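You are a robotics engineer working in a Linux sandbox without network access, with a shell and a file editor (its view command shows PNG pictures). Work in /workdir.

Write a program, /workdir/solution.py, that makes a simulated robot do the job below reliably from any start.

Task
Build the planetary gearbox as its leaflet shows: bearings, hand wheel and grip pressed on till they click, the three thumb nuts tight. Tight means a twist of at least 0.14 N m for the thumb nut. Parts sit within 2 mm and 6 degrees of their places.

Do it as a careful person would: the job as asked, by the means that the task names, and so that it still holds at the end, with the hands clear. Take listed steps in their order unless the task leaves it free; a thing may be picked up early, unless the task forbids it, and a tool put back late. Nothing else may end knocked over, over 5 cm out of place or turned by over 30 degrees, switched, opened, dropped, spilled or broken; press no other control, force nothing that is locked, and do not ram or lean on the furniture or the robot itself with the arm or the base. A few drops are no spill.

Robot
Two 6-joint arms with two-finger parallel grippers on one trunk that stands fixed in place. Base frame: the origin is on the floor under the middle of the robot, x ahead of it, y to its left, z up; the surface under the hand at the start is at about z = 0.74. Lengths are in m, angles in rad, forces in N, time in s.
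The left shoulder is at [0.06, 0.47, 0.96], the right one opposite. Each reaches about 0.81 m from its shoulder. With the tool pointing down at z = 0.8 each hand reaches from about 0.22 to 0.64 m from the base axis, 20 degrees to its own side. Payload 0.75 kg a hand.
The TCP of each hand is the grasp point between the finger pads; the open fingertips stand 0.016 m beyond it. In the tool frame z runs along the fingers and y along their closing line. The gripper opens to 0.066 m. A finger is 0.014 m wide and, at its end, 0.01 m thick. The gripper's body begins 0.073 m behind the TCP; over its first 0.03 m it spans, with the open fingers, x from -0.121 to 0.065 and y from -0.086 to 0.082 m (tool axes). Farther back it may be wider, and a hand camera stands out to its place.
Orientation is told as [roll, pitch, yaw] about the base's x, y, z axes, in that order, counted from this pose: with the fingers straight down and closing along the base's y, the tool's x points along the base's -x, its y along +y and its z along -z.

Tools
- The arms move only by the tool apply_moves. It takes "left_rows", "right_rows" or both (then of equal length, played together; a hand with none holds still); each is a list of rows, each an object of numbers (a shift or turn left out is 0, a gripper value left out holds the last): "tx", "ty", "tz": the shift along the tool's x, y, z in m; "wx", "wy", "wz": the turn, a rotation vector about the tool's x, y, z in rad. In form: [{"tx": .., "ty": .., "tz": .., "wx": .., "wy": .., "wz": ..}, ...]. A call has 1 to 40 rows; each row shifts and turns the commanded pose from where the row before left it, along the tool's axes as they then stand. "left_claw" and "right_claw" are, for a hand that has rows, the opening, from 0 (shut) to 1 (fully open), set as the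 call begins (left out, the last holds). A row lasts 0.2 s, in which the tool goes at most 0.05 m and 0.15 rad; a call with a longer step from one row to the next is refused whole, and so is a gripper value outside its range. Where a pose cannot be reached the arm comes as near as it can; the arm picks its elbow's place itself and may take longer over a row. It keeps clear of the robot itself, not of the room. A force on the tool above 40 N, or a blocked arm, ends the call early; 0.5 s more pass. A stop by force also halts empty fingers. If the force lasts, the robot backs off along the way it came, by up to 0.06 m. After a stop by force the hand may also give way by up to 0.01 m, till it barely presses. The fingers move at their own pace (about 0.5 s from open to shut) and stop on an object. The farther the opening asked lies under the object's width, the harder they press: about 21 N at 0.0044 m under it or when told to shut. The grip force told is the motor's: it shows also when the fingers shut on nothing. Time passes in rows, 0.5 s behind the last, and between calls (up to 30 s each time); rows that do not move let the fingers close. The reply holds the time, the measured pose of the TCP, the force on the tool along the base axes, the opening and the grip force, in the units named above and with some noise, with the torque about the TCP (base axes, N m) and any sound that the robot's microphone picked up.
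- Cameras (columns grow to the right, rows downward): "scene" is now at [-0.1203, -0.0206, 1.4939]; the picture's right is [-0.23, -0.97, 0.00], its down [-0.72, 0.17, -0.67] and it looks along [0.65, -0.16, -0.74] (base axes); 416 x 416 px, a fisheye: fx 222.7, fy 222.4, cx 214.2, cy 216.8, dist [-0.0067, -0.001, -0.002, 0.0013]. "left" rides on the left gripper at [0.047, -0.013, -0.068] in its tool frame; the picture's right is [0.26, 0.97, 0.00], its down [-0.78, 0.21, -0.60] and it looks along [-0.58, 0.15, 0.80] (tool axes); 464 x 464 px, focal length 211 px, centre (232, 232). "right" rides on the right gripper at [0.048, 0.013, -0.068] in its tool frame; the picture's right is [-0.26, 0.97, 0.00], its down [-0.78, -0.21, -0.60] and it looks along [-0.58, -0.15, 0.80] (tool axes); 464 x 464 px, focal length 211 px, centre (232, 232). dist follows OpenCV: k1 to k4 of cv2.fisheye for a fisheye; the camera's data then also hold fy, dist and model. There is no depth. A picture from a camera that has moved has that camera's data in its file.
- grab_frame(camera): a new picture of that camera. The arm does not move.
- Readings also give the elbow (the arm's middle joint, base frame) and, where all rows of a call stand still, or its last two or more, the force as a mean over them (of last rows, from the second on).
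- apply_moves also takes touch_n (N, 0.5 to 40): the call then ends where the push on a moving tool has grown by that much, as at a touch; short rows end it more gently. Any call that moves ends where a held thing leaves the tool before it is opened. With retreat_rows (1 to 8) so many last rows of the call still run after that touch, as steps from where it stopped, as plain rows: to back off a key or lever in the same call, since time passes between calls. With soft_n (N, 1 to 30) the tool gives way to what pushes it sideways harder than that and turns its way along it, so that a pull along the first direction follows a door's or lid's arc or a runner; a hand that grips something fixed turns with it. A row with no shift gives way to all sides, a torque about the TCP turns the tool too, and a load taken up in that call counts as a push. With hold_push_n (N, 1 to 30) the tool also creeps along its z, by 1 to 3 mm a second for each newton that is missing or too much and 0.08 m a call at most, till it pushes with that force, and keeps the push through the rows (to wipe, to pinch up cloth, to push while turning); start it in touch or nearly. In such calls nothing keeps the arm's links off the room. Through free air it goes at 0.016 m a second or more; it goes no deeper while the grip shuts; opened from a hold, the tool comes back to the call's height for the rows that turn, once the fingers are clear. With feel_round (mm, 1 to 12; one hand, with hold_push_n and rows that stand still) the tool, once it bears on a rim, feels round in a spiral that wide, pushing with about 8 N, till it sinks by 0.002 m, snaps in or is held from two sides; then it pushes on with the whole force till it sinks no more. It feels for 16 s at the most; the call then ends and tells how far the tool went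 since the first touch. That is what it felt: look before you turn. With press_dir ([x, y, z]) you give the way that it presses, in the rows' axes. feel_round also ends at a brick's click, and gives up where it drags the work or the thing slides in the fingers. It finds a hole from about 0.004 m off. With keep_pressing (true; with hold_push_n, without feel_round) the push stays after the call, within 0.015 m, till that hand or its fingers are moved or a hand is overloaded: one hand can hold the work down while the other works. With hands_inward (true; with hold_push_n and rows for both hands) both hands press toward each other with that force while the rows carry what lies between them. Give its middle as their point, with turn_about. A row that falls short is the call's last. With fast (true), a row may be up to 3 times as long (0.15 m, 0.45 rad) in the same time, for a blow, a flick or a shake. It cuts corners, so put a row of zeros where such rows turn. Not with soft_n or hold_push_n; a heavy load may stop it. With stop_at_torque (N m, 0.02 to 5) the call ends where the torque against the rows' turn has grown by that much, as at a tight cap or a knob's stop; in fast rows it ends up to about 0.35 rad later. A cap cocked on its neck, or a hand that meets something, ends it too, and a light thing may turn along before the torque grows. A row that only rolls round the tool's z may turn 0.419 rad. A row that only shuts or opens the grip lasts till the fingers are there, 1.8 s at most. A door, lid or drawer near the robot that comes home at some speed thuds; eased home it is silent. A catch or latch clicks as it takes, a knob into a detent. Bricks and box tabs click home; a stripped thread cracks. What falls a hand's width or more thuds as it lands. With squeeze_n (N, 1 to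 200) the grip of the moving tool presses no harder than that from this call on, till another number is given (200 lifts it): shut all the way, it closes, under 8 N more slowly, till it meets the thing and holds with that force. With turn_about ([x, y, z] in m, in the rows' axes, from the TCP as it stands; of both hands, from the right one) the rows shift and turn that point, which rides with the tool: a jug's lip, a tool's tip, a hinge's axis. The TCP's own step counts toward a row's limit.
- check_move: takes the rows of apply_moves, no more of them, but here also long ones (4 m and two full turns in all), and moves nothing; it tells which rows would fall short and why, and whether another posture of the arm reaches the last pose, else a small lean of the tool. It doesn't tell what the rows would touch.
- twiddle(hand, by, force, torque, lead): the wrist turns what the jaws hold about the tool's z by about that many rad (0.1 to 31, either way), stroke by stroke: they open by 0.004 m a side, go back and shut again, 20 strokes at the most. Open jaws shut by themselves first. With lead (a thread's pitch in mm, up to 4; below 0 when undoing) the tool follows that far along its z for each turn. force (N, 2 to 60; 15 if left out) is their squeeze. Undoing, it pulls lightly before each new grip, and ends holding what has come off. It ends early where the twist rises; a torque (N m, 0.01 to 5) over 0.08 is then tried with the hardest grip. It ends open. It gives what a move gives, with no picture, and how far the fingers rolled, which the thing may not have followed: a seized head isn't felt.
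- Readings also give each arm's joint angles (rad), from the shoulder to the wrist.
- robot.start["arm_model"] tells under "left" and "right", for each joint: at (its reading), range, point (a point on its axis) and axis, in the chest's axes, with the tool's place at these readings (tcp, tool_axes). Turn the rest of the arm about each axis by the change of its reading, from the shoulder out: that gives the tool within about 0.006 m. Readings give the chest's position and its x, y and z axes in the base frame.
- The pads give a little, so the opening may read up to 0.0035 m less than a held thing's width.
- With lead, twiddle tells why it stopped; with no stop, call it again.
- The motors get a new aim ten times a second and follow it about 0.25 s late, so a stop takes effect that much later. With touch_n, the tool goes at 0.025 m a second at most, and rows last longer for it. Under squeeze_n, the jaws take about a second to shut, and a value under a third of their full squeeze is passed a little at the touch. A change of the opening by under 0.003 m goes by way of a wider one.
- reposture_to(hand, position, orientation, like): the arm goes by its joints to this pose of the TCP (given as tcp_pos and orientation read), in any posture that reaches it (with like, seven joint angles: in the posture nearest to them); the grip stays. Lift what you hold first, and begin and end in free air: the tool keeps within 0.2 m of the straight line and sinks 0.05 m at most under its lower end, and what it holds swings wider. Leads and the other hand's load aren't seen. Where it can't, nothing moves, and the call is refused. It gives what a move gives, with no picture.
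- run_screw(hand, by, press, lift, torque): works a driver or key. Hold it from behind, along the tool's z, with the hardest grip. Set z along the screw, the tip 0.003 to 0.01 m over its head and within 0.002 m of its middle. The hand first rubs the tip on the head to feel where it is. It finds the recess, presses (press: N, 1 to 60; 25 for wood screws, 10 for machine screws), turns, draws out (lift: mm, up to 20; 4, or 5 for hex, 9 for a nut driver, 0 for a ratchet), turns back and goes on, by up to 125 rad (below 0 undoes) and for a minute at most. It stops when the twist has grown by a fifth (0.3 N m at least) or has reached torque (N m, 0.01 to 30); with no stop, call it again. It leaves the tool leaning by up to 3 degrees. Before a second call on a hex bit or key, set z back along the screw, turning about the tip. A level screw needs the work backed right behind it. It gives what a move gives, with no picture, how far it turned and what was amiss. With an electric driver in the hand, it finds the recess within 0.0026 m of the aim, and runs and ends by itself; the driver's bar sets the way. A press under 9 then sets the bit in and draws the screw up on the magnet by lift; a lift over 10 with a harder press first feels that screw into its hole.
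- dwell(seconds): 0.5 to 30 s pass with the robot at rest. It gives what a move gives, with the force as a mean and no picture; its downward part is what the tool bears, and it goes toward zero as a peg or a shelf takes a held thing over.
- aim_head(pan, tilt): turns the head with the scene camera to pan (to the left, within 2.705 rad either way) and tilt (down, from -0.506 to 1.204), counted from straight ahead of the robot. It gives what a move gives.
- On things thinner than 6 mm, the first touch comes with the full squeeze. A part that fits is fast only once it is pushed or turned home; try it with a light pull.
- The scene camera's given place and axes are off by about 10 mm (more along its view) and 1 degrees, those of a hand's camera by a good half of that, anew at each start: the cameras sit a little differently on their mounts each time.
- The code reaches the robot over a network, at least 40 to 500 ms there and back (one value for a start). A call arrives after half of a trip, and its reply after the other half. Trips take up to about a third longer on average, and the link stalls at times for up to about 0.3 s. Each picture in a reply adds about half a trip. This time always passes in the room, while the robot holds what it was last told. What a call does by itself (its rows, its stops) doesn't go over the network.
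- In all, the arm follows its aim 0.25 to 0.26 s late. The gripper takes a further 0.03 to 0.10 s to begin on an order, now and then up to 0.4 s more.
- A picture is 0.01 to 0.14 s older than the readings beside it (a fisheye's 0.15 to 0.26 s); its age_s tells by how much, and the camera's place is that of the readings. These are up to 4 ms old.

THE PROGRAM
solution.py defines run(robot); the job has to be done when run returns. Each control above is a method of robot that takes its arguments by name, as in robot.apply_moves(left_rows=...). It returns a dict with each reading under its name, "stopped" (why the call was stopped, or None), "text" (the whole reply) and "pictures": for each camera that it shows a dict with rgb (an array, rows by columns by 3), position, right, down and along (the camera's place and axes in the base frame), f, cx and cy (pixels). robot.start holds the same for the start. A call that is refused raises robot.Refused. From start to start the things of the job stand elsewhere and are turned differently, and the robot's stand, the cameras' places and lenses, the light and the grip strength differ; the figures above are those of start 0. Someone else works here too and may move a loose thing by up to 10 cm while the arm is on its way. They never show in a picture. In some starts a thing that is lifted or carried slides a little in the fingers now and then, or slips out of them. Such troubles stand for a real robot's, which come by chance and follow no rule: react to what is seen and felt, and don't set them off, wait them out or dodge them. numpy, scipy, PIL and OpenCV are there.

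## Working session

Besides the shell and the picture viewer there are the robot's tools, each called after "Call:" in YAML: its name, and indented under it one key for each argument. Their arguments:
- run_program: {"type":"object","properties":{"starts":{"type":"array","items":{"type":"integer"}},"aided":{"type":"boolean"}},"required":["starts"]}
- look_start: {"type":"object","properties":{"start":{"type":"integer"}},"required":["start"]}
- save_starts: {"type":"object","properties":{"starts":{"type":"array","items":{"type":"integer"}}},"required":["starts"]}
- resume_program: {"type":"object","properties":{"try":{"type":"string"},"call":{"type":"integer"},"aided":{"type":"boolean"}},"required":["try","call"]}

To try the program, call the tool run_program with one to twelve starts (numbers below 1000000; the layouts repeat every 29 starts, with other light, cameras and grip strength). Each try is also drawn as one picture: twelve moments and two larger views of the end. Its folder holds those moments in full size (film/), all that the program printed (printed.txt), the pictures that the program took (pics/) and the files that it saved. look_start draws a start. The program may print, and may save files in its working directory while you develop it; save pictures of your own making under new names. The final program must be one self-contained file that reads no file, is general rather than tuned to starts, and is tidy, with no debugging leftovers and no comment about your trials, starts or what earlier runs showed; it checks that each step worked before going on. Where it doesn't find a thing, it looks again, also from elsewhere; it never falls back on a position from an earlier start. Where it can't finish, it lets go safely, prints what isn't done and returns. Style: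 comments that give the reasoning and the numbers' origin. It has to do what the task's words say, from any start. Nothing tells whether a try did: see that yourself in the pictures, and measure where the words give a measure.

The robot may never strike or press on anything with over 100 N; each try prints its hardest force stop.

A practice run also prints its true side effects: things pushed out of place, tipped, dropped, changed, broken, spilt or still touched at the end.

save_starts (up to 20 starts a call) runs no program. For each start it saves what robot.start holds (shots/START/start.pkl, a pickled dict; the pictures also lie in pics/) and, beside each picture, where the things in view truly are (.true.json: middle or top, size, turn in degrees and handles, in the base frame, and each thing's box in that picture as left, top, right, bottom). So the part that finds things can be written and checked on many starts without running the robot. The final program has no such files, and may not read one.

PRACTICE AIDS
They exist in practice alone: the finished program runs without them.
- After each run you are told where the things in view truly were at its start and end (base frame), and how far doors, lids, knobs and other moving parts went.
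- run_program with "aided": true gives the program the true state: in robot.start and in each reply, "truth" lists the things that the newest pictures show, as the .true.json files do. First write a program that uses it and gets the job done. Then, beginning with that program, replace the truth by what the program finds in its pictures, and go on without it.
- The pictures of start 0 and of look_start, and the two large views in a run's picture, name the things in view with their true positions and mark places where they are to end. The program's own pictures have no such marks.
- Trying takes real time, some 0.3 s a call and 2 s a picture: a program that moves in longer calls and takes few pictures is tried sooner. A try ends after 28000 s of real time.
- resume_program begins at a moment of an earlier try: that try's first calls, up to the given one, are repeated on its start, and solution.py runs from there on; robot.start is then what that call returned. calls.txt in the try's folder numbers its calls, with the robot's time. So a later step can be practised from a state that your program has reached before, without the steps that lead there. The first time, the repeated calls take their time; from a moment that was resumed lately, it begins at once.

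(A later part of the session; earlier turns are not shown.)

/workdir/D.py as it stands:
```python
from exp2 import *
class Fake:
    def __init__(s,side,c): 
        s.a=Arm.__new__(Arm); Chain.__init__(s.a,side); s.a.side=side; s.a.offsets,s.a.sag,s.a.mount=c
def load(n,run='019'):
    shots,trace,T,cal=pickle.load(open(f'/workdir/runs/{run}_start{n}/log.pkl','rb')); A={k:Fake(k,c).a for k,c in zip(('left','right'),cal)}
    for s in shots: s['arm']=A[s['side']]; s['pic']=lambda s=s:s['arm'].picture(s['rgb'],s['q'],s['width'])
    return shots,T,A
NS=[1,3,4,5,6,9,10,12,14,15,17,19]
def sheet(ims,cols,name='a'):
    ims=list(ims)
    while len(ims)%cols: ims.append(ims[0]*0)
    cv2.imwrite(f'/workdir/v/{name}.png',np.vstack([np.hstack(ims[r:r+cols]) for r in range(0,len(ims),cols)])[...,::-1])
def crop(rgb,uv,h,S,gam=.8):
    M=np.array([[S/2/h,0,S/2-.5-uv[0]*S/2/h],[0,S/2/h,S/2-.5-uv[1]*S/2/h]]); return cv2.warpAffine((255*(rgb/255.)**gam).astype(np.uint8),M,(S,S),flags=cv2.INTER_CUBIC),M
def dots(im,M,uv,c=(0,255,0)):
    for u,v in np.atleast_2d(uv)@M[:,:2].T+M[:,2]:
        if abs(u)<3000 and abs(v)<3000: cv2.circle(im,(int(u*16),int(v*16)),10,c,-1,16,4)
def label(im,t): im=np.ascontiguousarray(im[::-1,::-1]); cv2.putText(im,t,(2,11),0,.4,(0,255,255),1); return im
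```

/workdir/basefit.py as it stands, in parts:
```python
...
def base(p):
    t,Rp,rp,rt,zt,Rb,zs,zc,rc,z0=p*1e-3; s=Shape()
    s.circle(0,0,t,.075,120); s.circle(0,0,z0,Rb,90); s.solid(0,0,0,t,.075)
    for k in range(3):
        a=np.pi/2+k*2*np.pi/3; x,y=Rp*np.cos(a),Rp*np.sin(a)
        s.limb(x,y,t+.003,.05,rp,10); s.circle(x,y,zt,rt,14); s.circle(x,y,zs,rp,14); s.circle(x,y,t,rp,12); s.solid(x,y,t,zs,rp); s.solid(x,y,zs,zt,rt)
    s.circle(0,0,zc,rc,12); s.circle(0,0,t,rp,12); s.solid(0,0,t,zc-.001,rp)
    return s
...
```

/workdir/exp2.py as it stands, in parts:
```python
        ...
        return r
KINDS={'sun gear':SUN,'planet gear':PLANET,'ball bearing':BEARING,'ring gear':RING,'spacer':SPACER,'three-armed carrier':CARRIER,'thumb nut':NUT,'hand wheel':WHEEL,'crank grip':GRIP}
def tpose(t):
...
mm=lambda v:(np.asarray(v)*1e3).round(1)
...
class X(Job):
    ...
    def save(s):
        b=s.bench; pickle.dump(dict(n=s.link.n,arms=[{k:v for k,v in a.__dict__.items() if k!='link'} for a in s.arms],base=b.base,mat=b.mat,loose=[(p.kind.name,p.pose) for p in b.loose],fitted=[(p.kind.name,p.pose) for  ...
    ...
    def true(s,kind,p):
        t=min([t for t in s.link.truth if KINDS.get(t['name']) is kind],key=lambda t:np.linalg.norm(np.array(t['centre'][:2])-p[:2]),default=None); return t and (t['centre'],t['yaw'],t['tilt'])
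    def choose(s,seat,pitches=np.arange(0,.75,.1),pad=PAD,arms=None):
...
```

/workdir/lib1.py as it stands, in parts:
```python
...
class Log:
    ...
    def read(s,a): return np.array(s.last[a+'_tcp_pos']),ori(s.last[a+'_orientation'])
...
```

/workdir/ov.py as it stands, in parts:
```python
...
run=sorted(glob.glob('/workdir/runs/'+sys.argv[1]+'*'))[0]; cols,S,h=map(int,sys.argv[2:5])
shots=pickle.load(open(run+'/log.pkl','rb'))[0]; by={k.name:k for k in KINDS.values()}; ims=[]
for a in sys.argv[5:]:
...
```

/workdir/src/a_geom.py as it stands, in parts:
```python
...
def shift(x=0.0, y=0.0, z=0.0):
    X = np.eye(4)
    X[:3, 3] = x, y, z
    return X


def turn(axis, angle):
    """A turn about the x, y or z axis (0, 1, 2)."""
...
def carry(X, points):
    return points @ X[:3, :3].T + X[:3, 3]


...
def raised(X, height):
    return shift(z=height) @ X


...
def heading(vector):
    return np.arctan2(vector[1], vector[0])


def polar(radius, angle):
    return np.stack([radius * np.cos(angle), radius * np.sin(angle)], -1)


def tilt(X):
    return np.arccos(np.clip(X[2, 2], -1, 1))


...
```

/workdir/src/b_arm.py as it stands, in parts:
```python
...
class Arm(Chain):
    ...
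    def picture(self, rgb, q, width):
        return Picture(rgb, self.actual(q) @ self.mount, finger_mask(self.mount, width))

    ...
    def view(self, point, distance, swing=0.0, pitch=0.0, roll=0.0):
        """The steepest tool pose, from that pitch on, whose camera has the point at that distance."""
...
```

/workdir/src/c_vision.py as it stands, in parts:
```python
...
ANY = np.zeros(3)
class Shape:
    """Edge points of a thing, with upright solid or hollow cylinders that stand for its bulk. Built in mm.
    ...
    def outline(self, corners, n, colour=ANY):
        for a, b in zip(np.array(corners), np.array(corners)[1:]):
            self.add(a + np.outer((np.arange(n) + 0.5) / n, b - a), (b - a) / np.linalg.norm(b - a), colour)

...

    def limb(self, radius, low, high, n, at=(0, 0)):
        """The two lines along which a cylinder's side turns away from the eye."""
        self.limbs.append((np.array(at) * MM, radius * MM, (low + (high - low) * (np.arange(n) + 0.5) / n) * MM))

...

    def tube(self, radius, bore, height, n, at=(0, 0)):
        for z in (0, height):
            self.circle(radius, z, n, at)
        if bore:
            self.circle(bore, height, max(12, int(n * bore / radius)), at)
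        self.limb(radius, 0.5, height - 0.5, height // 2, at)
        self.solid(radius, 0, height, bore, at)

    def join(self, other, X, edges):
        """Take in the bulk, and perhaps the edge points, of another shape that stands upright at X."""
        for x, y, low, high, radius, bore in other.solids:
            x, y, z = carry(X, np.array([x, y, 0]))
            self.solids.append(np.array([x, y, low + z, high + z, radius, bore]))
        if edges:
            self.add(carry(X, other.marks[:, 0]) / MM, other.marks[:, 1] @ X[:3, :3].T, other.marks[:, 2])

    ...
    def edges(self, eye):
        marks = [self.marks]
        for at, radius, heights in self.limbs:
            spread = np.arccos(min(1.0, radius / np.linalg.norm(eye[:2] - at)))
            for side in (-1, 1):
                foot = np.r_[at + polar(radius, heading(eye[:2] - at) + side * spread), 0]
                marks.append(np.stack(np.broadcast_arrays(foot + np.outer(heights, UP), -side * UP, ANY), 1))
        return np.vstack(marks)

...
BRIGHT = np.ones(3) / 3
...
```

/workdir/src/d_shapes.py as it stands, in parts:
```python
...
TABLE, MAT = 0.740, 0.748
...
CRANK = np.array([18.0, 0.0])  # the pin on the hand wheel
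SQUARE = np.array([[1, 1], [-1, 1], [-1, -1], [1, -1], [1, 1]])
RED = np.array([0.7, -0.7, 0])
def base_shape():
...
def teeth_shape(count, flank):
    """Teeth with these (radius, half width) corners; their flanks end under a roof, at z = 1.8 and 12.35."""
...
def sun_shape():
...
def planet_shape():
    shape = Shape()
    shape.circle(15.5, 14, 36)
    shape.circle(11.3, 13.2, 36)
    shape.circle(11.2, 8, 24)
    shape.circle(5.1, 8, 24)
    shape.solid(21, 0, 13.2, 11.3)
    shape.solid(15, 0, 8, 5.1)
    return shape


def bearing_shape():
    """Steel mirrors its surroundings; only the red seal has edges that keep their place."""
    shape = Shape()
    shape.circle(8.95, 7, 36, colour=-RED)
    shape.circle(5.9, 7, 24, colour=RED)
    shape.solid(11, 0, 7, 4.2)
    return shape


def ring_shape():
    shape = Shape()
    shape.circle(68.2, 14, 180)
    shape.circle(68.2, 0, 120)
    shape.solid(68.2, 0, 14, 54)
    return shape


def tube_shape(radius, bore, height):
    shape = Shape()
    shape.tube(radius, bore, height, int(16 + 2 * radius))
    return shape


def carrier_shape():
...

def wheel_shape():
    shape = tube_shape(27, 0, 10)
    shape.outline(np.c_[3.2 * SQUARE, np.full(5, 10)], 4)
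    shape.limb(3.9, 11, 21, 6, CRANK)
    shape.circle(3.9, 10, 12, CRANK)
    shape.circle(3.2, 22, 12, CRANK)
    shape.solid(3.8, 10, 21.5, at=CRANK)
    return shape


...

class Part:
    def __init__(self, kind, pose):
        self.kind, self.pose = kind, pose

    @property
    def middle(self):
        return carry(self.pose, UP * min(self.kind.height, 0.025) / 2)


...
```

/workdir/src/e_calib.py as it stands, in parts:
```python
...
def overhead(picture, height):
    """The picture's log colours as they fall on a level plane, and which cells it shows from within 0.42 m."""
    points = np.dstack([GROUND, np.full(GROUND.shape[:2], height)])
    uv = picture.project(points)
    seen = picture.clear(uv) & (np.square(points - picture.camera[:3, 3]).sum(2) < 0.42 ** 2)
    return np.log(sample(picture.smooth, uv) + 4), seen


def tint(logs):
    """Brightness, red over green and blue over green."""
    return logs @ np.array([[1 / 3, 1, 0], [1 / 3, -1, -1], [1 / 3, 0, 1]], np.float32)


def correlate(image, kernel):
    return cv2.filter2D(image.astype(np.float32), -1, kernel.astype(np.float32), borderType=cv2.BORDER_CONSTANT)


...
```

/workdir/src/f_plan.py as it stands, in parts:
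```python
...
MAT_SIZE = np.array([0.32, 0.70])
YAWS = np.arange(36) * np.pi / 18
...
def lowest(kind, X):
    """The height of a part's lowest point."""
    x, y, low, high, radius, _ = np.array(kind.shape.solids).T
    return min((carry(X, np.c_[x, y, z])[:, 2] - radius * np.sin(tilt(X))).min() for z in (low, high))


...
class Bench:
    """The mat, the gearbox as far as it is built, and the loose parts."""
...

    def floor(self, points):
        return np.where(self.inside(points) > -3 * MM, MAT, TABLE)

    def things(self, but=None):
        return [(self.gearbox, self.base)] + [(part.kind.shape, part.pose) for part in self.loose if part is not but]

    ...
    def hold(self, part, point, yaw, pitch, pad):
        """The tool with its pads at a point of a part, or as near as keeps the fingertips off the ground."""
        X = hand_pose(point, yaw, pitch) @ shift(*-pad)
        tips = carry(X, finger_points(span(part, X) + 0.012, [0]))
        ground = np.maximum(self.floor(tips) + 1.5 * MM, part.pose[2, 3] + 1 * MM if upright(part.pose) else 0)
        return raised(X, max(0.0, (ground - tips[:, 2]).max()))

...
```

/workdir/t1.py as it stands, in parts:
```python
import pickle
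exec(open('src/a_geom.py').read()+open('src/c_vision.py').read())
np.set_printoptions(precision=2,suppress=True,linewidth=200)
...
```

```bash
cd /workdir && python3 - <<'E'
s=open('src/d_shapes.py').read()
old=s[s.index("def wheel_shape"):s.index("class Part:")]
s=s.replace(old,'''def nut_shape():
    """A knurled disc on a boss."""
    shape = Shape()
    shape.tube(8, 0, 4.5, 24)
    shape.tube(12.2, 4, 14, 40, low=4.5)
    shape.circle(4, 0, 12, colour=BRIGHT)
    return shape


def wheel_shape():
    shape = Shape()
    shape.circle(27.1, 10, 64, colour=-RED)
    shape.circle(27.1, 0, 64, colour=-RED)
    shape.solid(27.1, 0, 10)
    shape.outline(np.c_[2.9 * SQUARE, np.full(5, 10)], 4, RED)
    shape.limb(3.9, 14, 21, 6, CRANK, RED)
    shape.circle(3.5, 21.7, 16, CRANK, RED)
    shape.solid(3.5, 10, 21.5, at=CRANK)
    return shape


def grip_shape():
    """A cylinder with a rounded top and a hole in its foot."""
    shape = Shape()
    shape.tube(8, 0, 22.5, 32)
    shape.circle(6.2, 25, 24)
    shape.solid(6.2, 22, 25)
    shape.circle(4.2, 0, 20, colour=BRIGHT)
    return shape


class Kind:
    """A sort of part: its outer radius and height, how wide it is where it is held, and how high up that is.

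    period: the turn after which it fits again, 0 if any will do. falls: the tilts at which it lies when it has
    fallen over."""

    def __init__(self, name, colour, shape, radius, height, width, level, period=0.0, falls=()):
        self.name, self.colour, self.shape, self.period, self.falls = name, colour, shape, period, falls
        self.radius, self.height, self.width, self.level = radius * MM, height * MM, width * MM, level * MM


SIDE, HEAD = np.pi / 2, np.pi
SUN = Kind("sun gear", "white", sun_shape(), 21, 68, 8, 52, falls=(1.85,))
PLANET = Kind("planet gear", "gold", planet_shape(), 21, 14, 42, 8, falls=(SIDE, HEAD))
BEARING = Kind("ball bearing", "seal", bearing_shape(), 11, 7, 22, 5, falls=(SIDE,))
RING = Kind("ring gear", "teal", ring_shape(), 68, 14, 14, 10)
SPACER = Kind("spacer", "black", tube_shape(7, 4.5, 16), 7, 16, 14, 9, falls=(SIDE,))
CARRIER = Kind("carrier", "blue", carrier_shape(), 48, 10, 15, 7, 2 * np.pi / 3, (HEAD,))
NUT = Kind("thumb nut", "gold", nut_shape(), 12.5, 14, 25, 9.5, falls=(0.7, SIDE, HEAD))
WHEEL = Kind("hand wheel", "red", wheel_shape(), 27, 10, 54, 7, np.pi / 2)
GRIP = Kind("grip", "white", grip_shape(), 8, 25, 16, 14, falls=(SIDE, HEAD))
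KINDS = SUN, PLANET, BEARING, RING, SPACER, CARRIER, NUT, WHEEL, GRIP
BASE = base_shape()
GEAR_TEETH = teeth_shape(15, [(16, 2.04), (18.75, 1.93), (21.2, 0.7)])
RING_TEETH = teeth_shape(45, [(59, 2.7), (56.25, 1.8), (54, 0.8)])


''')
s=s.replace('''    shape.circle(5.1, 8, 24)
''','''    shape.circle(5.1, 8, 24)
    shape.circle(15.5, 0, 36)
    shape.circle(5.1, 0, 24)
''')
s=s.replace('''    shape.solid(11, 0, 7, 4.2)
''','''    shape.circle(8.95, 0, 36, colour=-RED)
    shape.circle(5.9, 0, 24, colour=RED)
    shape.solid(11, 0, 7, 4.2)
''')
open('src/d_shapes.py','w').write(s)
s=open('src/c_vision.py').read()
s=s.replace('''    def limb(self, radius, low, high, n, at=(0, 0)):''','''    def limb(self, radius, low, high, n, at=(0, 0), colour=ANY):''')
s=s.replace('''        self.limbs.append((np.array(at) * MM, radius * MM, (low + (high - low) * (np.arange(n) + 0.5) / n) * MM))''','''        heights = low + (high - low) * (np.arange(n) + 0.5) / n
        self.limbs.append((np.array(at) * MM, radius * MM, heights * MM, colour))''')
s=s.replace("for at, radius, heights in self.limbs","for at, radius, heights, colour in self.limbs").replace("-side * UP, ANY), 1))","-side * UP, colour), 1))")
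old=s[s.index("    def tube(self"):s.index("    def join(self")]
s=s.replace(old,'''    def tube(self, radius, bore, high, n, at=(0, 0), low=0):
        for z in (low, high):
            self.circle(radius, z, n, at)
            if bore:
                self.circle(bore, z, max(12, int(n * bore / radius)), at)
        self.limb(radius, low + 0.5, high - 0.5, int(high - low) // 2, at)
        self.solid(radius, low, high, bore, at)

''')
open('src/c_vision.py','w').write(s)
s=open('exp2.py').read()
s=s.replace("KINDS={'sun gear'","TK={'sun gear'").replace("KINDS[","TK[").replace("KINDS.values()","TK.values()").replace("in KINDS","in TK").replace("KINDS.get","TK.get")
open('exp2.py','w').write(s)
E
sed -i 's/KINDS.values/TK.values/' ov.py
cat > src/g_find.py <<'E'


# ---------------------------------------------------------------- finding the mat and the parts

TABLE_TINT = np.array([0.09, -0.06, 0.12])  # the grey table beside the tan mat, as tint() tells them


def find_mat(pictures, base):
    """The rectangle that holds the most of the colour that lies round the base."""
    out = np.linalg.norm(GROUND - base[:2, 3], axis=2)
    votes, views = np.zeros(out.shape), np.full(out.shape, 0.1)
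    for group in pictures:  # each camera has its own colour cast
        maps = [(logs[..., 0] - logs[..., 2], seen) for logs, seen in (overhead(picture, MAT) for picture in group)]
        tan = np.median(np.concatenate([warm[seen & (out > 0.085) & (out < 0.105)] for warm, seen in maps]))
        for warm, seen in maps:
            votes += seen * np.clip(1 + 2 * (warm - tan) / (TABLE_TINT[2] - TABLE_TINT[1]), -1, 1)
            views += seen
    found, offsets = [], np.dstack(np.mgrid[-70:71, -130:131]) * 2 * CELL
    for yaw in np.arange(-0.2, 0.2, 0.006):
        inside = (np.abs(offsets @ turn(2, yaw)[:2, :2]) < MAT_SIZE / 2).all(2)
        score = correlate((votes / views)[::2, ::2], inside / inside.sum())
        found.append((score.max(), yaw, GROUND[::2, ::2][np.unravel_index(score.argmax(), score.shape)]))
    _, yaw, middle = max(found, key=lambda rectangle: rectangle[0])
    return shift(*middle, MAT) @ turn(2, yaw)


def mat_outline(picture, mat):
    """The edges at which the mat's colour ends: its sides' feet where they face the eye, elsewhere their tops."""
    shape, eye = Shape(), carry(inv(mat), picture.camera[:3, 3])[:2]
    corners = SQUARE * MAT_SIZE / 2
    for a, b in zip(corners, corners[1:]):
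        z = TABLE - MAT if (eye - a) @ (a + b) > 0 else 0
        shape.outline(np.array([[*a, z], [*b, z]]) / MM, int(np.linalg.norm(b - a) / 0.01), np.array([-0.9, 0, 1]))
    shape.marks = shape.marks[np.linalg.norm(shape.marks[:, 0, :2] - eye, axis=1) < 0.35]
    return shape


class Survey:
    """A picture laid on the plane of the parts' middles and sorted by colour."""

    HEIGHT = MAT + 6 * MM

    def __init__(self, picture, bench):
        self.eye, self.bench = picture.camera[:3, 3], bench
        logs, seen = overhead(picture, self.HEIGHT)
        below = self.onto(np.dstack([GROUND, np.full(seen.shape, self.HEIGHT)]), MAT)
        self.inside = bench.inside(np.dstack([below, np.zeros(seen.shape)]))
        near = (np.abs(GROUND - bench.mat[:2, 3]) < MAT_SIZE / 2 + [0.1, 0.2]).all(2)
        self.seen = seen & near & ~self.paint(bench.gearbox, bench.base, 4 * MM)
        ground = self.seen & (self.inside > -0.03)
        tints = tint(logs)
        plain = tints - (self.inside < 0)[..., None] * TABLE_TINT
        usual = np.median(plain[ground], axis=0) if ground.any() else np.zeros(3)
        # The light falls unevenly, so brightness counts from the middle value within 45 mm.
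        coarse = np.where(self.seen, plain[..., 0] - usual[0], 0)[::4, ::4]
        local = cv2.medianBlur(np.clip(128 + 100 * coarse, 78, 178).astype(np.uint8), 15) / 100 - 1.28
        light = plain[..., 0] - usual[0] - cv2.resize(local, seen.shape[::-1])
        _, red, blue = (tints - usual).transpose(2, 0, 1)
        grey = (np.abs(red + 0.06) < 0.12) & (np.abs(blue - 0.11) < 0.12)
        seal = ((red > 0.17) & (blue > -0.1)).astype(np.uint8)
        # Each limit lies about midway between the part's colour and the nearest other, as the pictures show them.
        self.masks = {
            "gold": (blue < -0.3) | (blue < -0.1) & (light > 0.35),
            "red": (red > 0.45) & (blue > -0.15),
            "seal": cv2.dilate(cv2.morphologyEx(seal, cv2.MORPH_CLOSE, np.ones((9, 9))), np.ones((3, 3))) > 0,
            "teal": (red < -0.35) & (blue < -0.55 * red),
            "blue": (red < -0.12) & (blue > 0.28) & (blue > -0.55 * red),
            "black": (light < -0.5) & (blue > -0.1) & (np.abs(red) < 0.25),
            "white": grey & ((light > 0.2) | (self.inside > 3 * MM) & (light > -0.15) & (blue - red > 0.11))}
        self.light = light

    def onto(self, points, height):
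        """Where the rays to these points meet a level plane."""
        return self.eye[:2] + (points - self.eye)[..., :2] * (height - self.eye[2]) / (points - self.eye)[..., 2:]

    def paint(self, shape, X, margin=0.0, corner=(0, 0), size=GROUND.shape[:2]):
        """The cells that a shape at X covers, in a window of the plane."""
        def fill(mask, circles, value):
            cells = (self.onto(carry(X, circles), self.HEIGHT) - GROUND[0, 0]) / CELL - corner
            cv2.fillConvexPoly(mask, cv2.convexHull(np.round(8 * cells[:, ::-1]).astype(np.int32)), value, shift=3)

        mask, circle = np.zeros(size, np.uint8), np.c_[polar(1, YAWS[::2]), np.zeros(18)]
        for x, y, low, high, radius, bore in shape.solids:
            fill(mask, np.vstack([circle * (radius + margin - CELL / 2) + [x, y, z] for z in (low, high)]), 1)
            if bore > 0.02:  # only the ring's bore is wide enough to show the ground
                fill(mask, circle * bore + [x, y, (low + high) / 2], 0)
        return mask > 0

    def match(self, kind, X, reach):
        """Slide a part's silhouette by up to that many cells over its colour; the best agreement and pose."""
        half = int((kind.radius + kind.height) / CELL) + 5
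        middle = np.round((self.onto(X[:3, 3], self.HEIGHT) - GROUND[0, 0]) / CELL).astype(int)
        body = self.paint(kind.shape, X, corner=middle - half, size=(2 * half + 1,) * 2)
        band = (cv2.dilate(body.astype(np.uint8), np.ones((9, 9))) > 0) & ~body
        window = np.float32([[1, 0, half + reach - middle[1]], [0, 1, half + reach - middle[0]]])
        colour, seen = (cv2.warpAffine(mask.view(np.uint8), window, (2 * (half + reach) + 1,) * 2, flags=0)
                        for mask in (self.masks[kind.colour] & self.seen, self.seen))
        hit, spill, shown = (cv2.matchTemplate(image, kernel.view(np.uint8), cv2.TM_CCORR)
                             for image, kernel in ((colour, body), (colour, band), (seen, body)))
        score = hit / (0.7 * shown + 0.3 * body.sum() + spill + 1)
        best = np.array(np.unravel_index(score.argmax(), score.shape))
        return score.max(), shift(*(best - reach) * CELL) @ X

    def parts(self):
        """Every patch of a part's colour, as the kind whose silhouette agrees best with it."""
        found = []
        for colour, mask in self.masks.items():
            solid = cv2.morphologyEx((mask & self.seen).view(np.uint8), cv2.MORPH_OPEN, np.ones((3, 3)))
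            _, _, stats, middles = cv2.connectedComponentsWithStats(solid)
            for (*_, wide, long, area), middle in zip(stats[1:], middles[1:]):
                if not 30 < area < 4000:  # from half a spacer to twice the ring
                    continue
                point, tries = GROUND[0, 0] + middle[::-1] * CELL, []
                for kind in (kind for kind in KINDS if kind.colour == colour):
                    reach = 45 if kind is RING else max(wide, long) // 2
                    for X in self.bench.attitudes(kind, point, coarse=True):
                        score, X = self.match(kind, X, reach)
                        tries.append((score, kind, X))
                score, kind, X = max(tries, key=lambda guess: guess[0])
                score, X = self.match(kind, self.bench.settle(kind, X), 3)
                found.append(Part(kind, X, score, np.linalg.norm(X[:3, 3] - self.eye)))
        return found
E
python3 - <<'E'
s=open('/workdir/src/d_shapes.py').read()
s=s.replace('''class Part:
    def __init__(self, kind, pose):
        self.kind, self.pose = kind, pose
''','''class Part:
    """A part at a pose; a sighted one has a score (0 to 1) and the distance from which it was seen."""

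    def __init__(self, kind, pose, score=1.0, distance=0.0):
        self.kind, self.pose, self.score, self.distance = kind, pose, score, distance
''')
open('/workdir/src/d_shapes.py','w').write(s)
s=open('/workdir/src/f_plan.py').read()
s=s.replace('''    def things(self, but=None):''','''    def settle(self, kind, X):
        """The pose lowered onto the ground: a level part on what is under its middle, another under its low side."""
        point = X[:3, 3] + kind.radius * X[2, 2] * np.r_[X[:2, 2], 0] / max(np.sin(tilt(X)), 0.1)
        return raised(X, self.floor(point) - lowest(kind, X))

    def outward(self, kind, point):
        """The way off the mat, if a part there may be astride its edge."""
        local = carry(inv(self.mat), np.r_[point[:2], 0])[:2]
        over = np.abs(local) - MAT_SIZE / 2
        if -8 * MM < over.max() < kind.radius + 6 * MM:
            return heading(self.mat[:2, over.argmax()] * np.sign(local[over.argmax()]))
        return None

    def attitudes(self, kind, point, coarse=False):
        """The poses in which a part may rest about a point: level, leaning off the mat's edge, or fallen over."""
        leans, outward = [(0.0, 0.0)], self.outward(kind, point)
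        if outward is not None:  # the mat is 8 mm thick, and the part rests on it with at least its radius
            steepest = 0.9 if kind is NUT else min(0.9, 0.009 / kind.radius)
            leans += [(steepest * share, outward) for share in ((0.8,) if coarse else (0.3, 0.5, 0.7, 0.85, 1))]
        for fall in kind.falls:
            leans += [(fall, yaw) for yaw in (YAWS[:1] if fall == HEAD else YAWS[::4 if coarse else 1])]
        spins = {CARRIER: YAWS[:24] / 2, WHEEL: YAWS[:1 if coarse else 36]}.get(kind, [0])
        centre = UP * min(kind.height, 0.016) / 2
        return [self.settle(kind, shift(*point[:2]) @ turn(2, yaw) @ turn(1, lean) @ turn(2, spin) @ shift(*-centre))
                for lean, yaw in leans for spin in spins]

    def things(self, but=None):''')
s=s.replace("np.where(self.inside(points) > -3 * MM, MAT, TABLE)","np.where(self.inside(points) > -margin, MAT, TABLE)").replace("def floor(self, points)","def floor(self, points, margin=0.0)").replace("self.floor(tips) + 1.5","self.floor(tips, 3 * MM) + 1.5")
open('/workdir/src/f_plan.py','w').write(s)
E
cat > t_spot.py <<'E'
from D import *
cal=pickle.load(open('cal019.pkl','rb'))
def setup(n):
    shots,T,A=load(n); B,c=cal[n]
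    for a,x in zip(A.values(),c): a.offsets,a.sag,a.mount=x
    b=Bench(); b.base=B; f=f'/tmp/mat{n}.npy'
    if not os.path.exists(f): np.save(f,find_mat([[s['pic']() for s in shots if s['side']==k and s['tag'] in('survey','cal')][:7] for k in A],B))
    b.mat=np.load(f); return shots,[t for t in T if t['name'] in TK],T,b
if __name__=='__main__':
  for n in map(int,sys.argv[1:]) if sys.argv[1:] else NS:
    t0=time.time(); shots,P,T,b=setup(n); m=[t for t in T if t['name']=='gearbox kit board'][0]; t1=time.time()
    F=[q for s in shots if s['tag']=='survey' for q in Survey(s['pic'](),b).parts()]
    print(n,'mat',mm(b.mat[:2,3]-m['centre'][:2]),round(np.degrees(heading(b.mat[:,0]))-m['yaw']-90,1),'t %.1f %.1f'%(t1-t0,time.time()-t1))
    used=set(); out=[]
    for t in P:
        c=[q for q in F if q.kind is TK[t['name']] and np.linalg.norm(q.middle[:2]-t['centre'][:2])<.03]; used|=set(map(id,c)); q=max(c,key=lambda q:q.score,default=None)
        if q is None or q.score<.6 or np.linalg.norm(q.middle[:2]-t['centre'][:2])>.012: out.append((t['name'][:7],t['centre'][:2],t['tilt'],q and (round(float(q.score),2),int(np.linalg.norm(q.middle[:2]-t['centre'][:2])*1e3))))
    print('   weak',out); print('   false',[(q.kind.name[:7],round(float(q.score),2),q.middle[:2].round(2).tolist(),min((np.linalg.norm(q.middle[:2]-t['centre'][:2]),t['name'][:7]) for t in P)[1] if min(np.linalg.norm(q.middle[:2]-t['centre'][:2]) for t in P)<.03 else '') for q in F if id(q) not in used and q.score>.5])
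E
python3 t_spot.py 1 3 4 5
```

```text
1 mat [ 0. -1.] 0.2 t 3.4 25.2
   weak []
   false [('ball be', 0.66, [0.24, 0.46], ''), ('ball be', 0.54, [0.42, 0.26], 'hand wh'), ('spacer', 0.55, [0.25, 0.44], ''), ('spacer', 0.54, [0.29, 0.36], 'thumb n'), ('spacer', 0.52, [0.32, 0.29], 'sun gea'), ('grip', 0.68, [0.29, 0.32], ''), ('grip', 0.74, [0.69, 0.22], ''), ('grip', 0.62, [0.7, 0.13], ''), ('grip', 0.59, [0.69, 0.03], ''), ('grip', 0.57, [0.69, 0.04], ''), ('spacer', 0.57, [0.21, 0.09], ''), ('grip', 0.55, [0.26, 0.11], ''), ('grip', 0.57, [0.29, 0.31], ''), ('grip', 0.6, [0.29, 0.31], ''), ('ball be', 0.56, [0.24, -0.17], ''), ('spacer', 0.58, [0.27, -0.55], ''), ('grip', 0.67, [0.26, -0.2], ''), ('grip', 0.66, [0.27, -0.53], ''), ('grip', 0.61, [0.51, -0.53], ''), ('grip', 0.72, [0.6, -0.42], ''), ('spacer', 0.62, [0.43, -0.55], ''), ('grip', 0.69, [0.44, -0.53], ''), ('grip', 0.71, [0.43, -0.39], ''), ('grip', 0.67, [0.65, -0.53], ''), ('grip', 0.73, [0.7, -0.43], ''), ('grip', 0.68, [0.69, -0.18], ''), ('grip', 0.59, [0.68, -0.18], ''), ('grip', 0.68, [0.69, -0.18], ''), ('grip', 0.75, [0.7, -0.08], ''), ('ball be', 0.66, [0.24, 0.01], ''), ('spacer', 0.56, [0.2, 0.14], ''), ('grip', 0.51, [0.26, -0.05], '')]
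3 mat [-3. -4.] -0.5 t 3.6 25.6
   weak [('sun gea', [0.264, 0.121], 20, None), ('spacer', [0.478, -0.156], 0, (0.56, 5))]
   false [('ball be', 0.65, [0.24, 0.49], ''), ('ball be', 0.77, [0.42, 0.22], 'hand wh'), ('spacer', 0.55, [0.25, 0.43], ''), ('spacer', 0.62, [0.58, 0.36], ''), ('grip', 0.66, [0.29, 0.34], ''), ('spacer', 0.55, [0.59, 0.31], ''), ('grip', 0.55, [0.44, 0.38], ''), ('grip', 0.68, [0.46, 0.33], ''), ('ball be', 0.58, [0.43, 0.18], 'hand wh'), ('ball be', 0.67, [0.69, 0.09], ''), ('sun gea', 0.64, [0.67, 0.12], ''), ('grip', 0.64, [0.69, 0.05], ''), ('ball be', 0.63, [0.25, 0.23], ''), ('spacer', 0.53, [0.24, 0.22], ''), ('grip', 0.62, [0.28, 0.11], 'sun gea'), ('grip', 0.58, [0.26, 0.12], 'sun gea'), ('grip', 0.65, [0.28, 0.12], 'sun gea'), ('grip', 0.62, [0.29, 0.24], ''), ('grip', 0.62, [0.29, 0.3], ''), ('ball be', 0.7, [0.24, -0.19], ''), ('spacer', 0.58, [0.28, -0.55], ''), ('grip', 0.7, [0.25, -0.4], ''), ('grip', 0.69, [0.28, -0.53], ''), ('spacer', 0.63, [0.43, -0.55], ''), ('grip', 0.63, [0.42, -0.52], ''), ('grip', 0.69, [0.42, -0.37], ''), ('grip', 0.71, [0.63, -0.53], ''), ('grip', 0.69, [0.69, -0.48], ''), ('spacer', 0.55, [0.67, 0.11], ''), ('spacer', 0.58, [0.7, 0.05], ''), ('spacer', 0.56, [0.7, 0.02], ''), ('grip', 0.7, [0.69, -0.35], ''), ('grip', 0.56, [0.7, -0.11], ''), ('grip', 0.56, [0.7, -0.05], ''), ('ball be', 0.52, [0.24, 0.06], ''), ('ball be', 0.74, [0.43, 0.17], 'hand wh')]
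4 mat [4. 3.] 0.6 t 3.9 24.9
   weak [('three-a', [0.632, 0.074], 0, (0.93, 15))]
   false [('ball be', 0.62, [0.43, 0.31], 'hand wh'), ('spacer', 0.53, [0.24, 0.6], ''), ('grip', 0.67, [0.34, 0.37], 'thumb n'), ('grip', 0.69, [0.31, 0.3], ''), ('ball be', 0.6, [0.47, 0.3], 'hand wh'), ('ball be', 0.54, [0.45, 0.29], 'hand wh'), ('ball be', 0.63, [0.29, 0.34], ''), ('spacer', 0.54, [0.27, -0.07], ''), ('grip', 0.55, [0.31, 0.01], 'spacer'), ('grip', 0.66, [0.31, 0.29], ''), ('spacer', 0.52, [0.28, -0.46], ''), ('spacer', 0.6, [0.29, -0.06], ''), ('grip', 0.65, [0.31, -0.29], ''), ('grip', 0.68, [0.31, -0.21], ''), ('grip', 0.64, [0.32, -0.49], ''), ('thumb n', 0.77, [0.65, -0.24], 'planet '), ('spacer', 0.63, [0.75, -0.18], ''), ('grip', 0.7, [0.45, -0.49], ''), ('grip', 0.65, [0.66, -0.47], ''), ('sun gea', 0.71, [0.75, -0.24], ''), ('grip', 0.71, [0.75, -0.42], ''), ('spacer', 0.64, [0.76, -0.21], ''), ('grip', 0.69, [0.72, -0.32], ''), ('grip', 0.63, [0.73, -0.17], ''), ('sun gea', 0.66, [0.75, -0.26], ''), ('grip', 0.64, [0.74, -0.17], ''), ('grip', 0.7, [0.76, -0.03], ''), ('grip', 0.51, [0.76, -0.01], ''), ('thumb n', 0.58, [0.42, -0.29], 'planet '), ('grip', 0.6, [0.31, -0.12], '')]
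5 mat [-3.  2.] 0.2 t 4.2 24.2
   weak []
   false [('ball be', 0.57, [0.24, 0.4], ''), ('spacer', 0.53, [0.23, 0.55], ''), ('spacer', 0.54, [0.3, 0.36], 'sun gea'), ('spacer', 0.53, [0.57, 0.36], ''), ('grip', 0.68, [0.29, 0.25], ''), ('spacer', 0.58, [0.54, 0.34], ''), ('spacer', 0.51, [0.53, 0.22], ''), ('spacer', 0.57, [0.54, 0.34], ''), ('grip', 0.56, [0.43, 0.38], ''), ('ball be', 0.59, [0.57, 0.12], 'hand wh'), ('spacer', 0.57, [0.69, 0.22], ''), ('grip', 0.7, [0.69, 0.21], ''), ('grip', 0.59, [0.69, 0.11], ''), ('grip', 0.7, [0.69, 0.05], ''), ('ball be', 0.58, [0.21, 0.08], ''), ('ball be', 0.62, [0.24, 0.23], ''), ('ball be', 0.61, [0.56, 0.09], 'hand wh'), ('spacer', 0.52, [0.24, 0.06], ''), ('spacer', 0.61, [0.24, -0.05], ''), ('spacer', 0.59, [0.24, 0.24], ''), ('grip', 0.68, [0.26, 0.18], ''), ('grip', 0.62, [0.29, 0.24], ''), ('grip', 0.53, [0.29, 0.28], ''), ('ball be', 0.6, [0.22, -0.19], ''), ('ball be', 0.52, [0.24, -0.33], ''), ('grip', 0.65, [0.26, -0.21], ''), ('grip', 0.68, [0.28, -0.53], ''), ('spacer', 0.56, [0.43, -0.55], ''), ('grip', 0.74, [0.43, -0.37], ''), ('ball be', 0.66, [0.59, 0.08], 'hand wh'), ('spacer', 0.62, [0.7, 0.11], ''), ('ball be', 0.52, [0.2, -0.01], ''), ('spacer', 0.53, [0.2, 0.06], ''), ('spacer', 0.53, [0.21, 0.1], ''), ('grip', 0.51, [0.37, -0.28], '')]
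```

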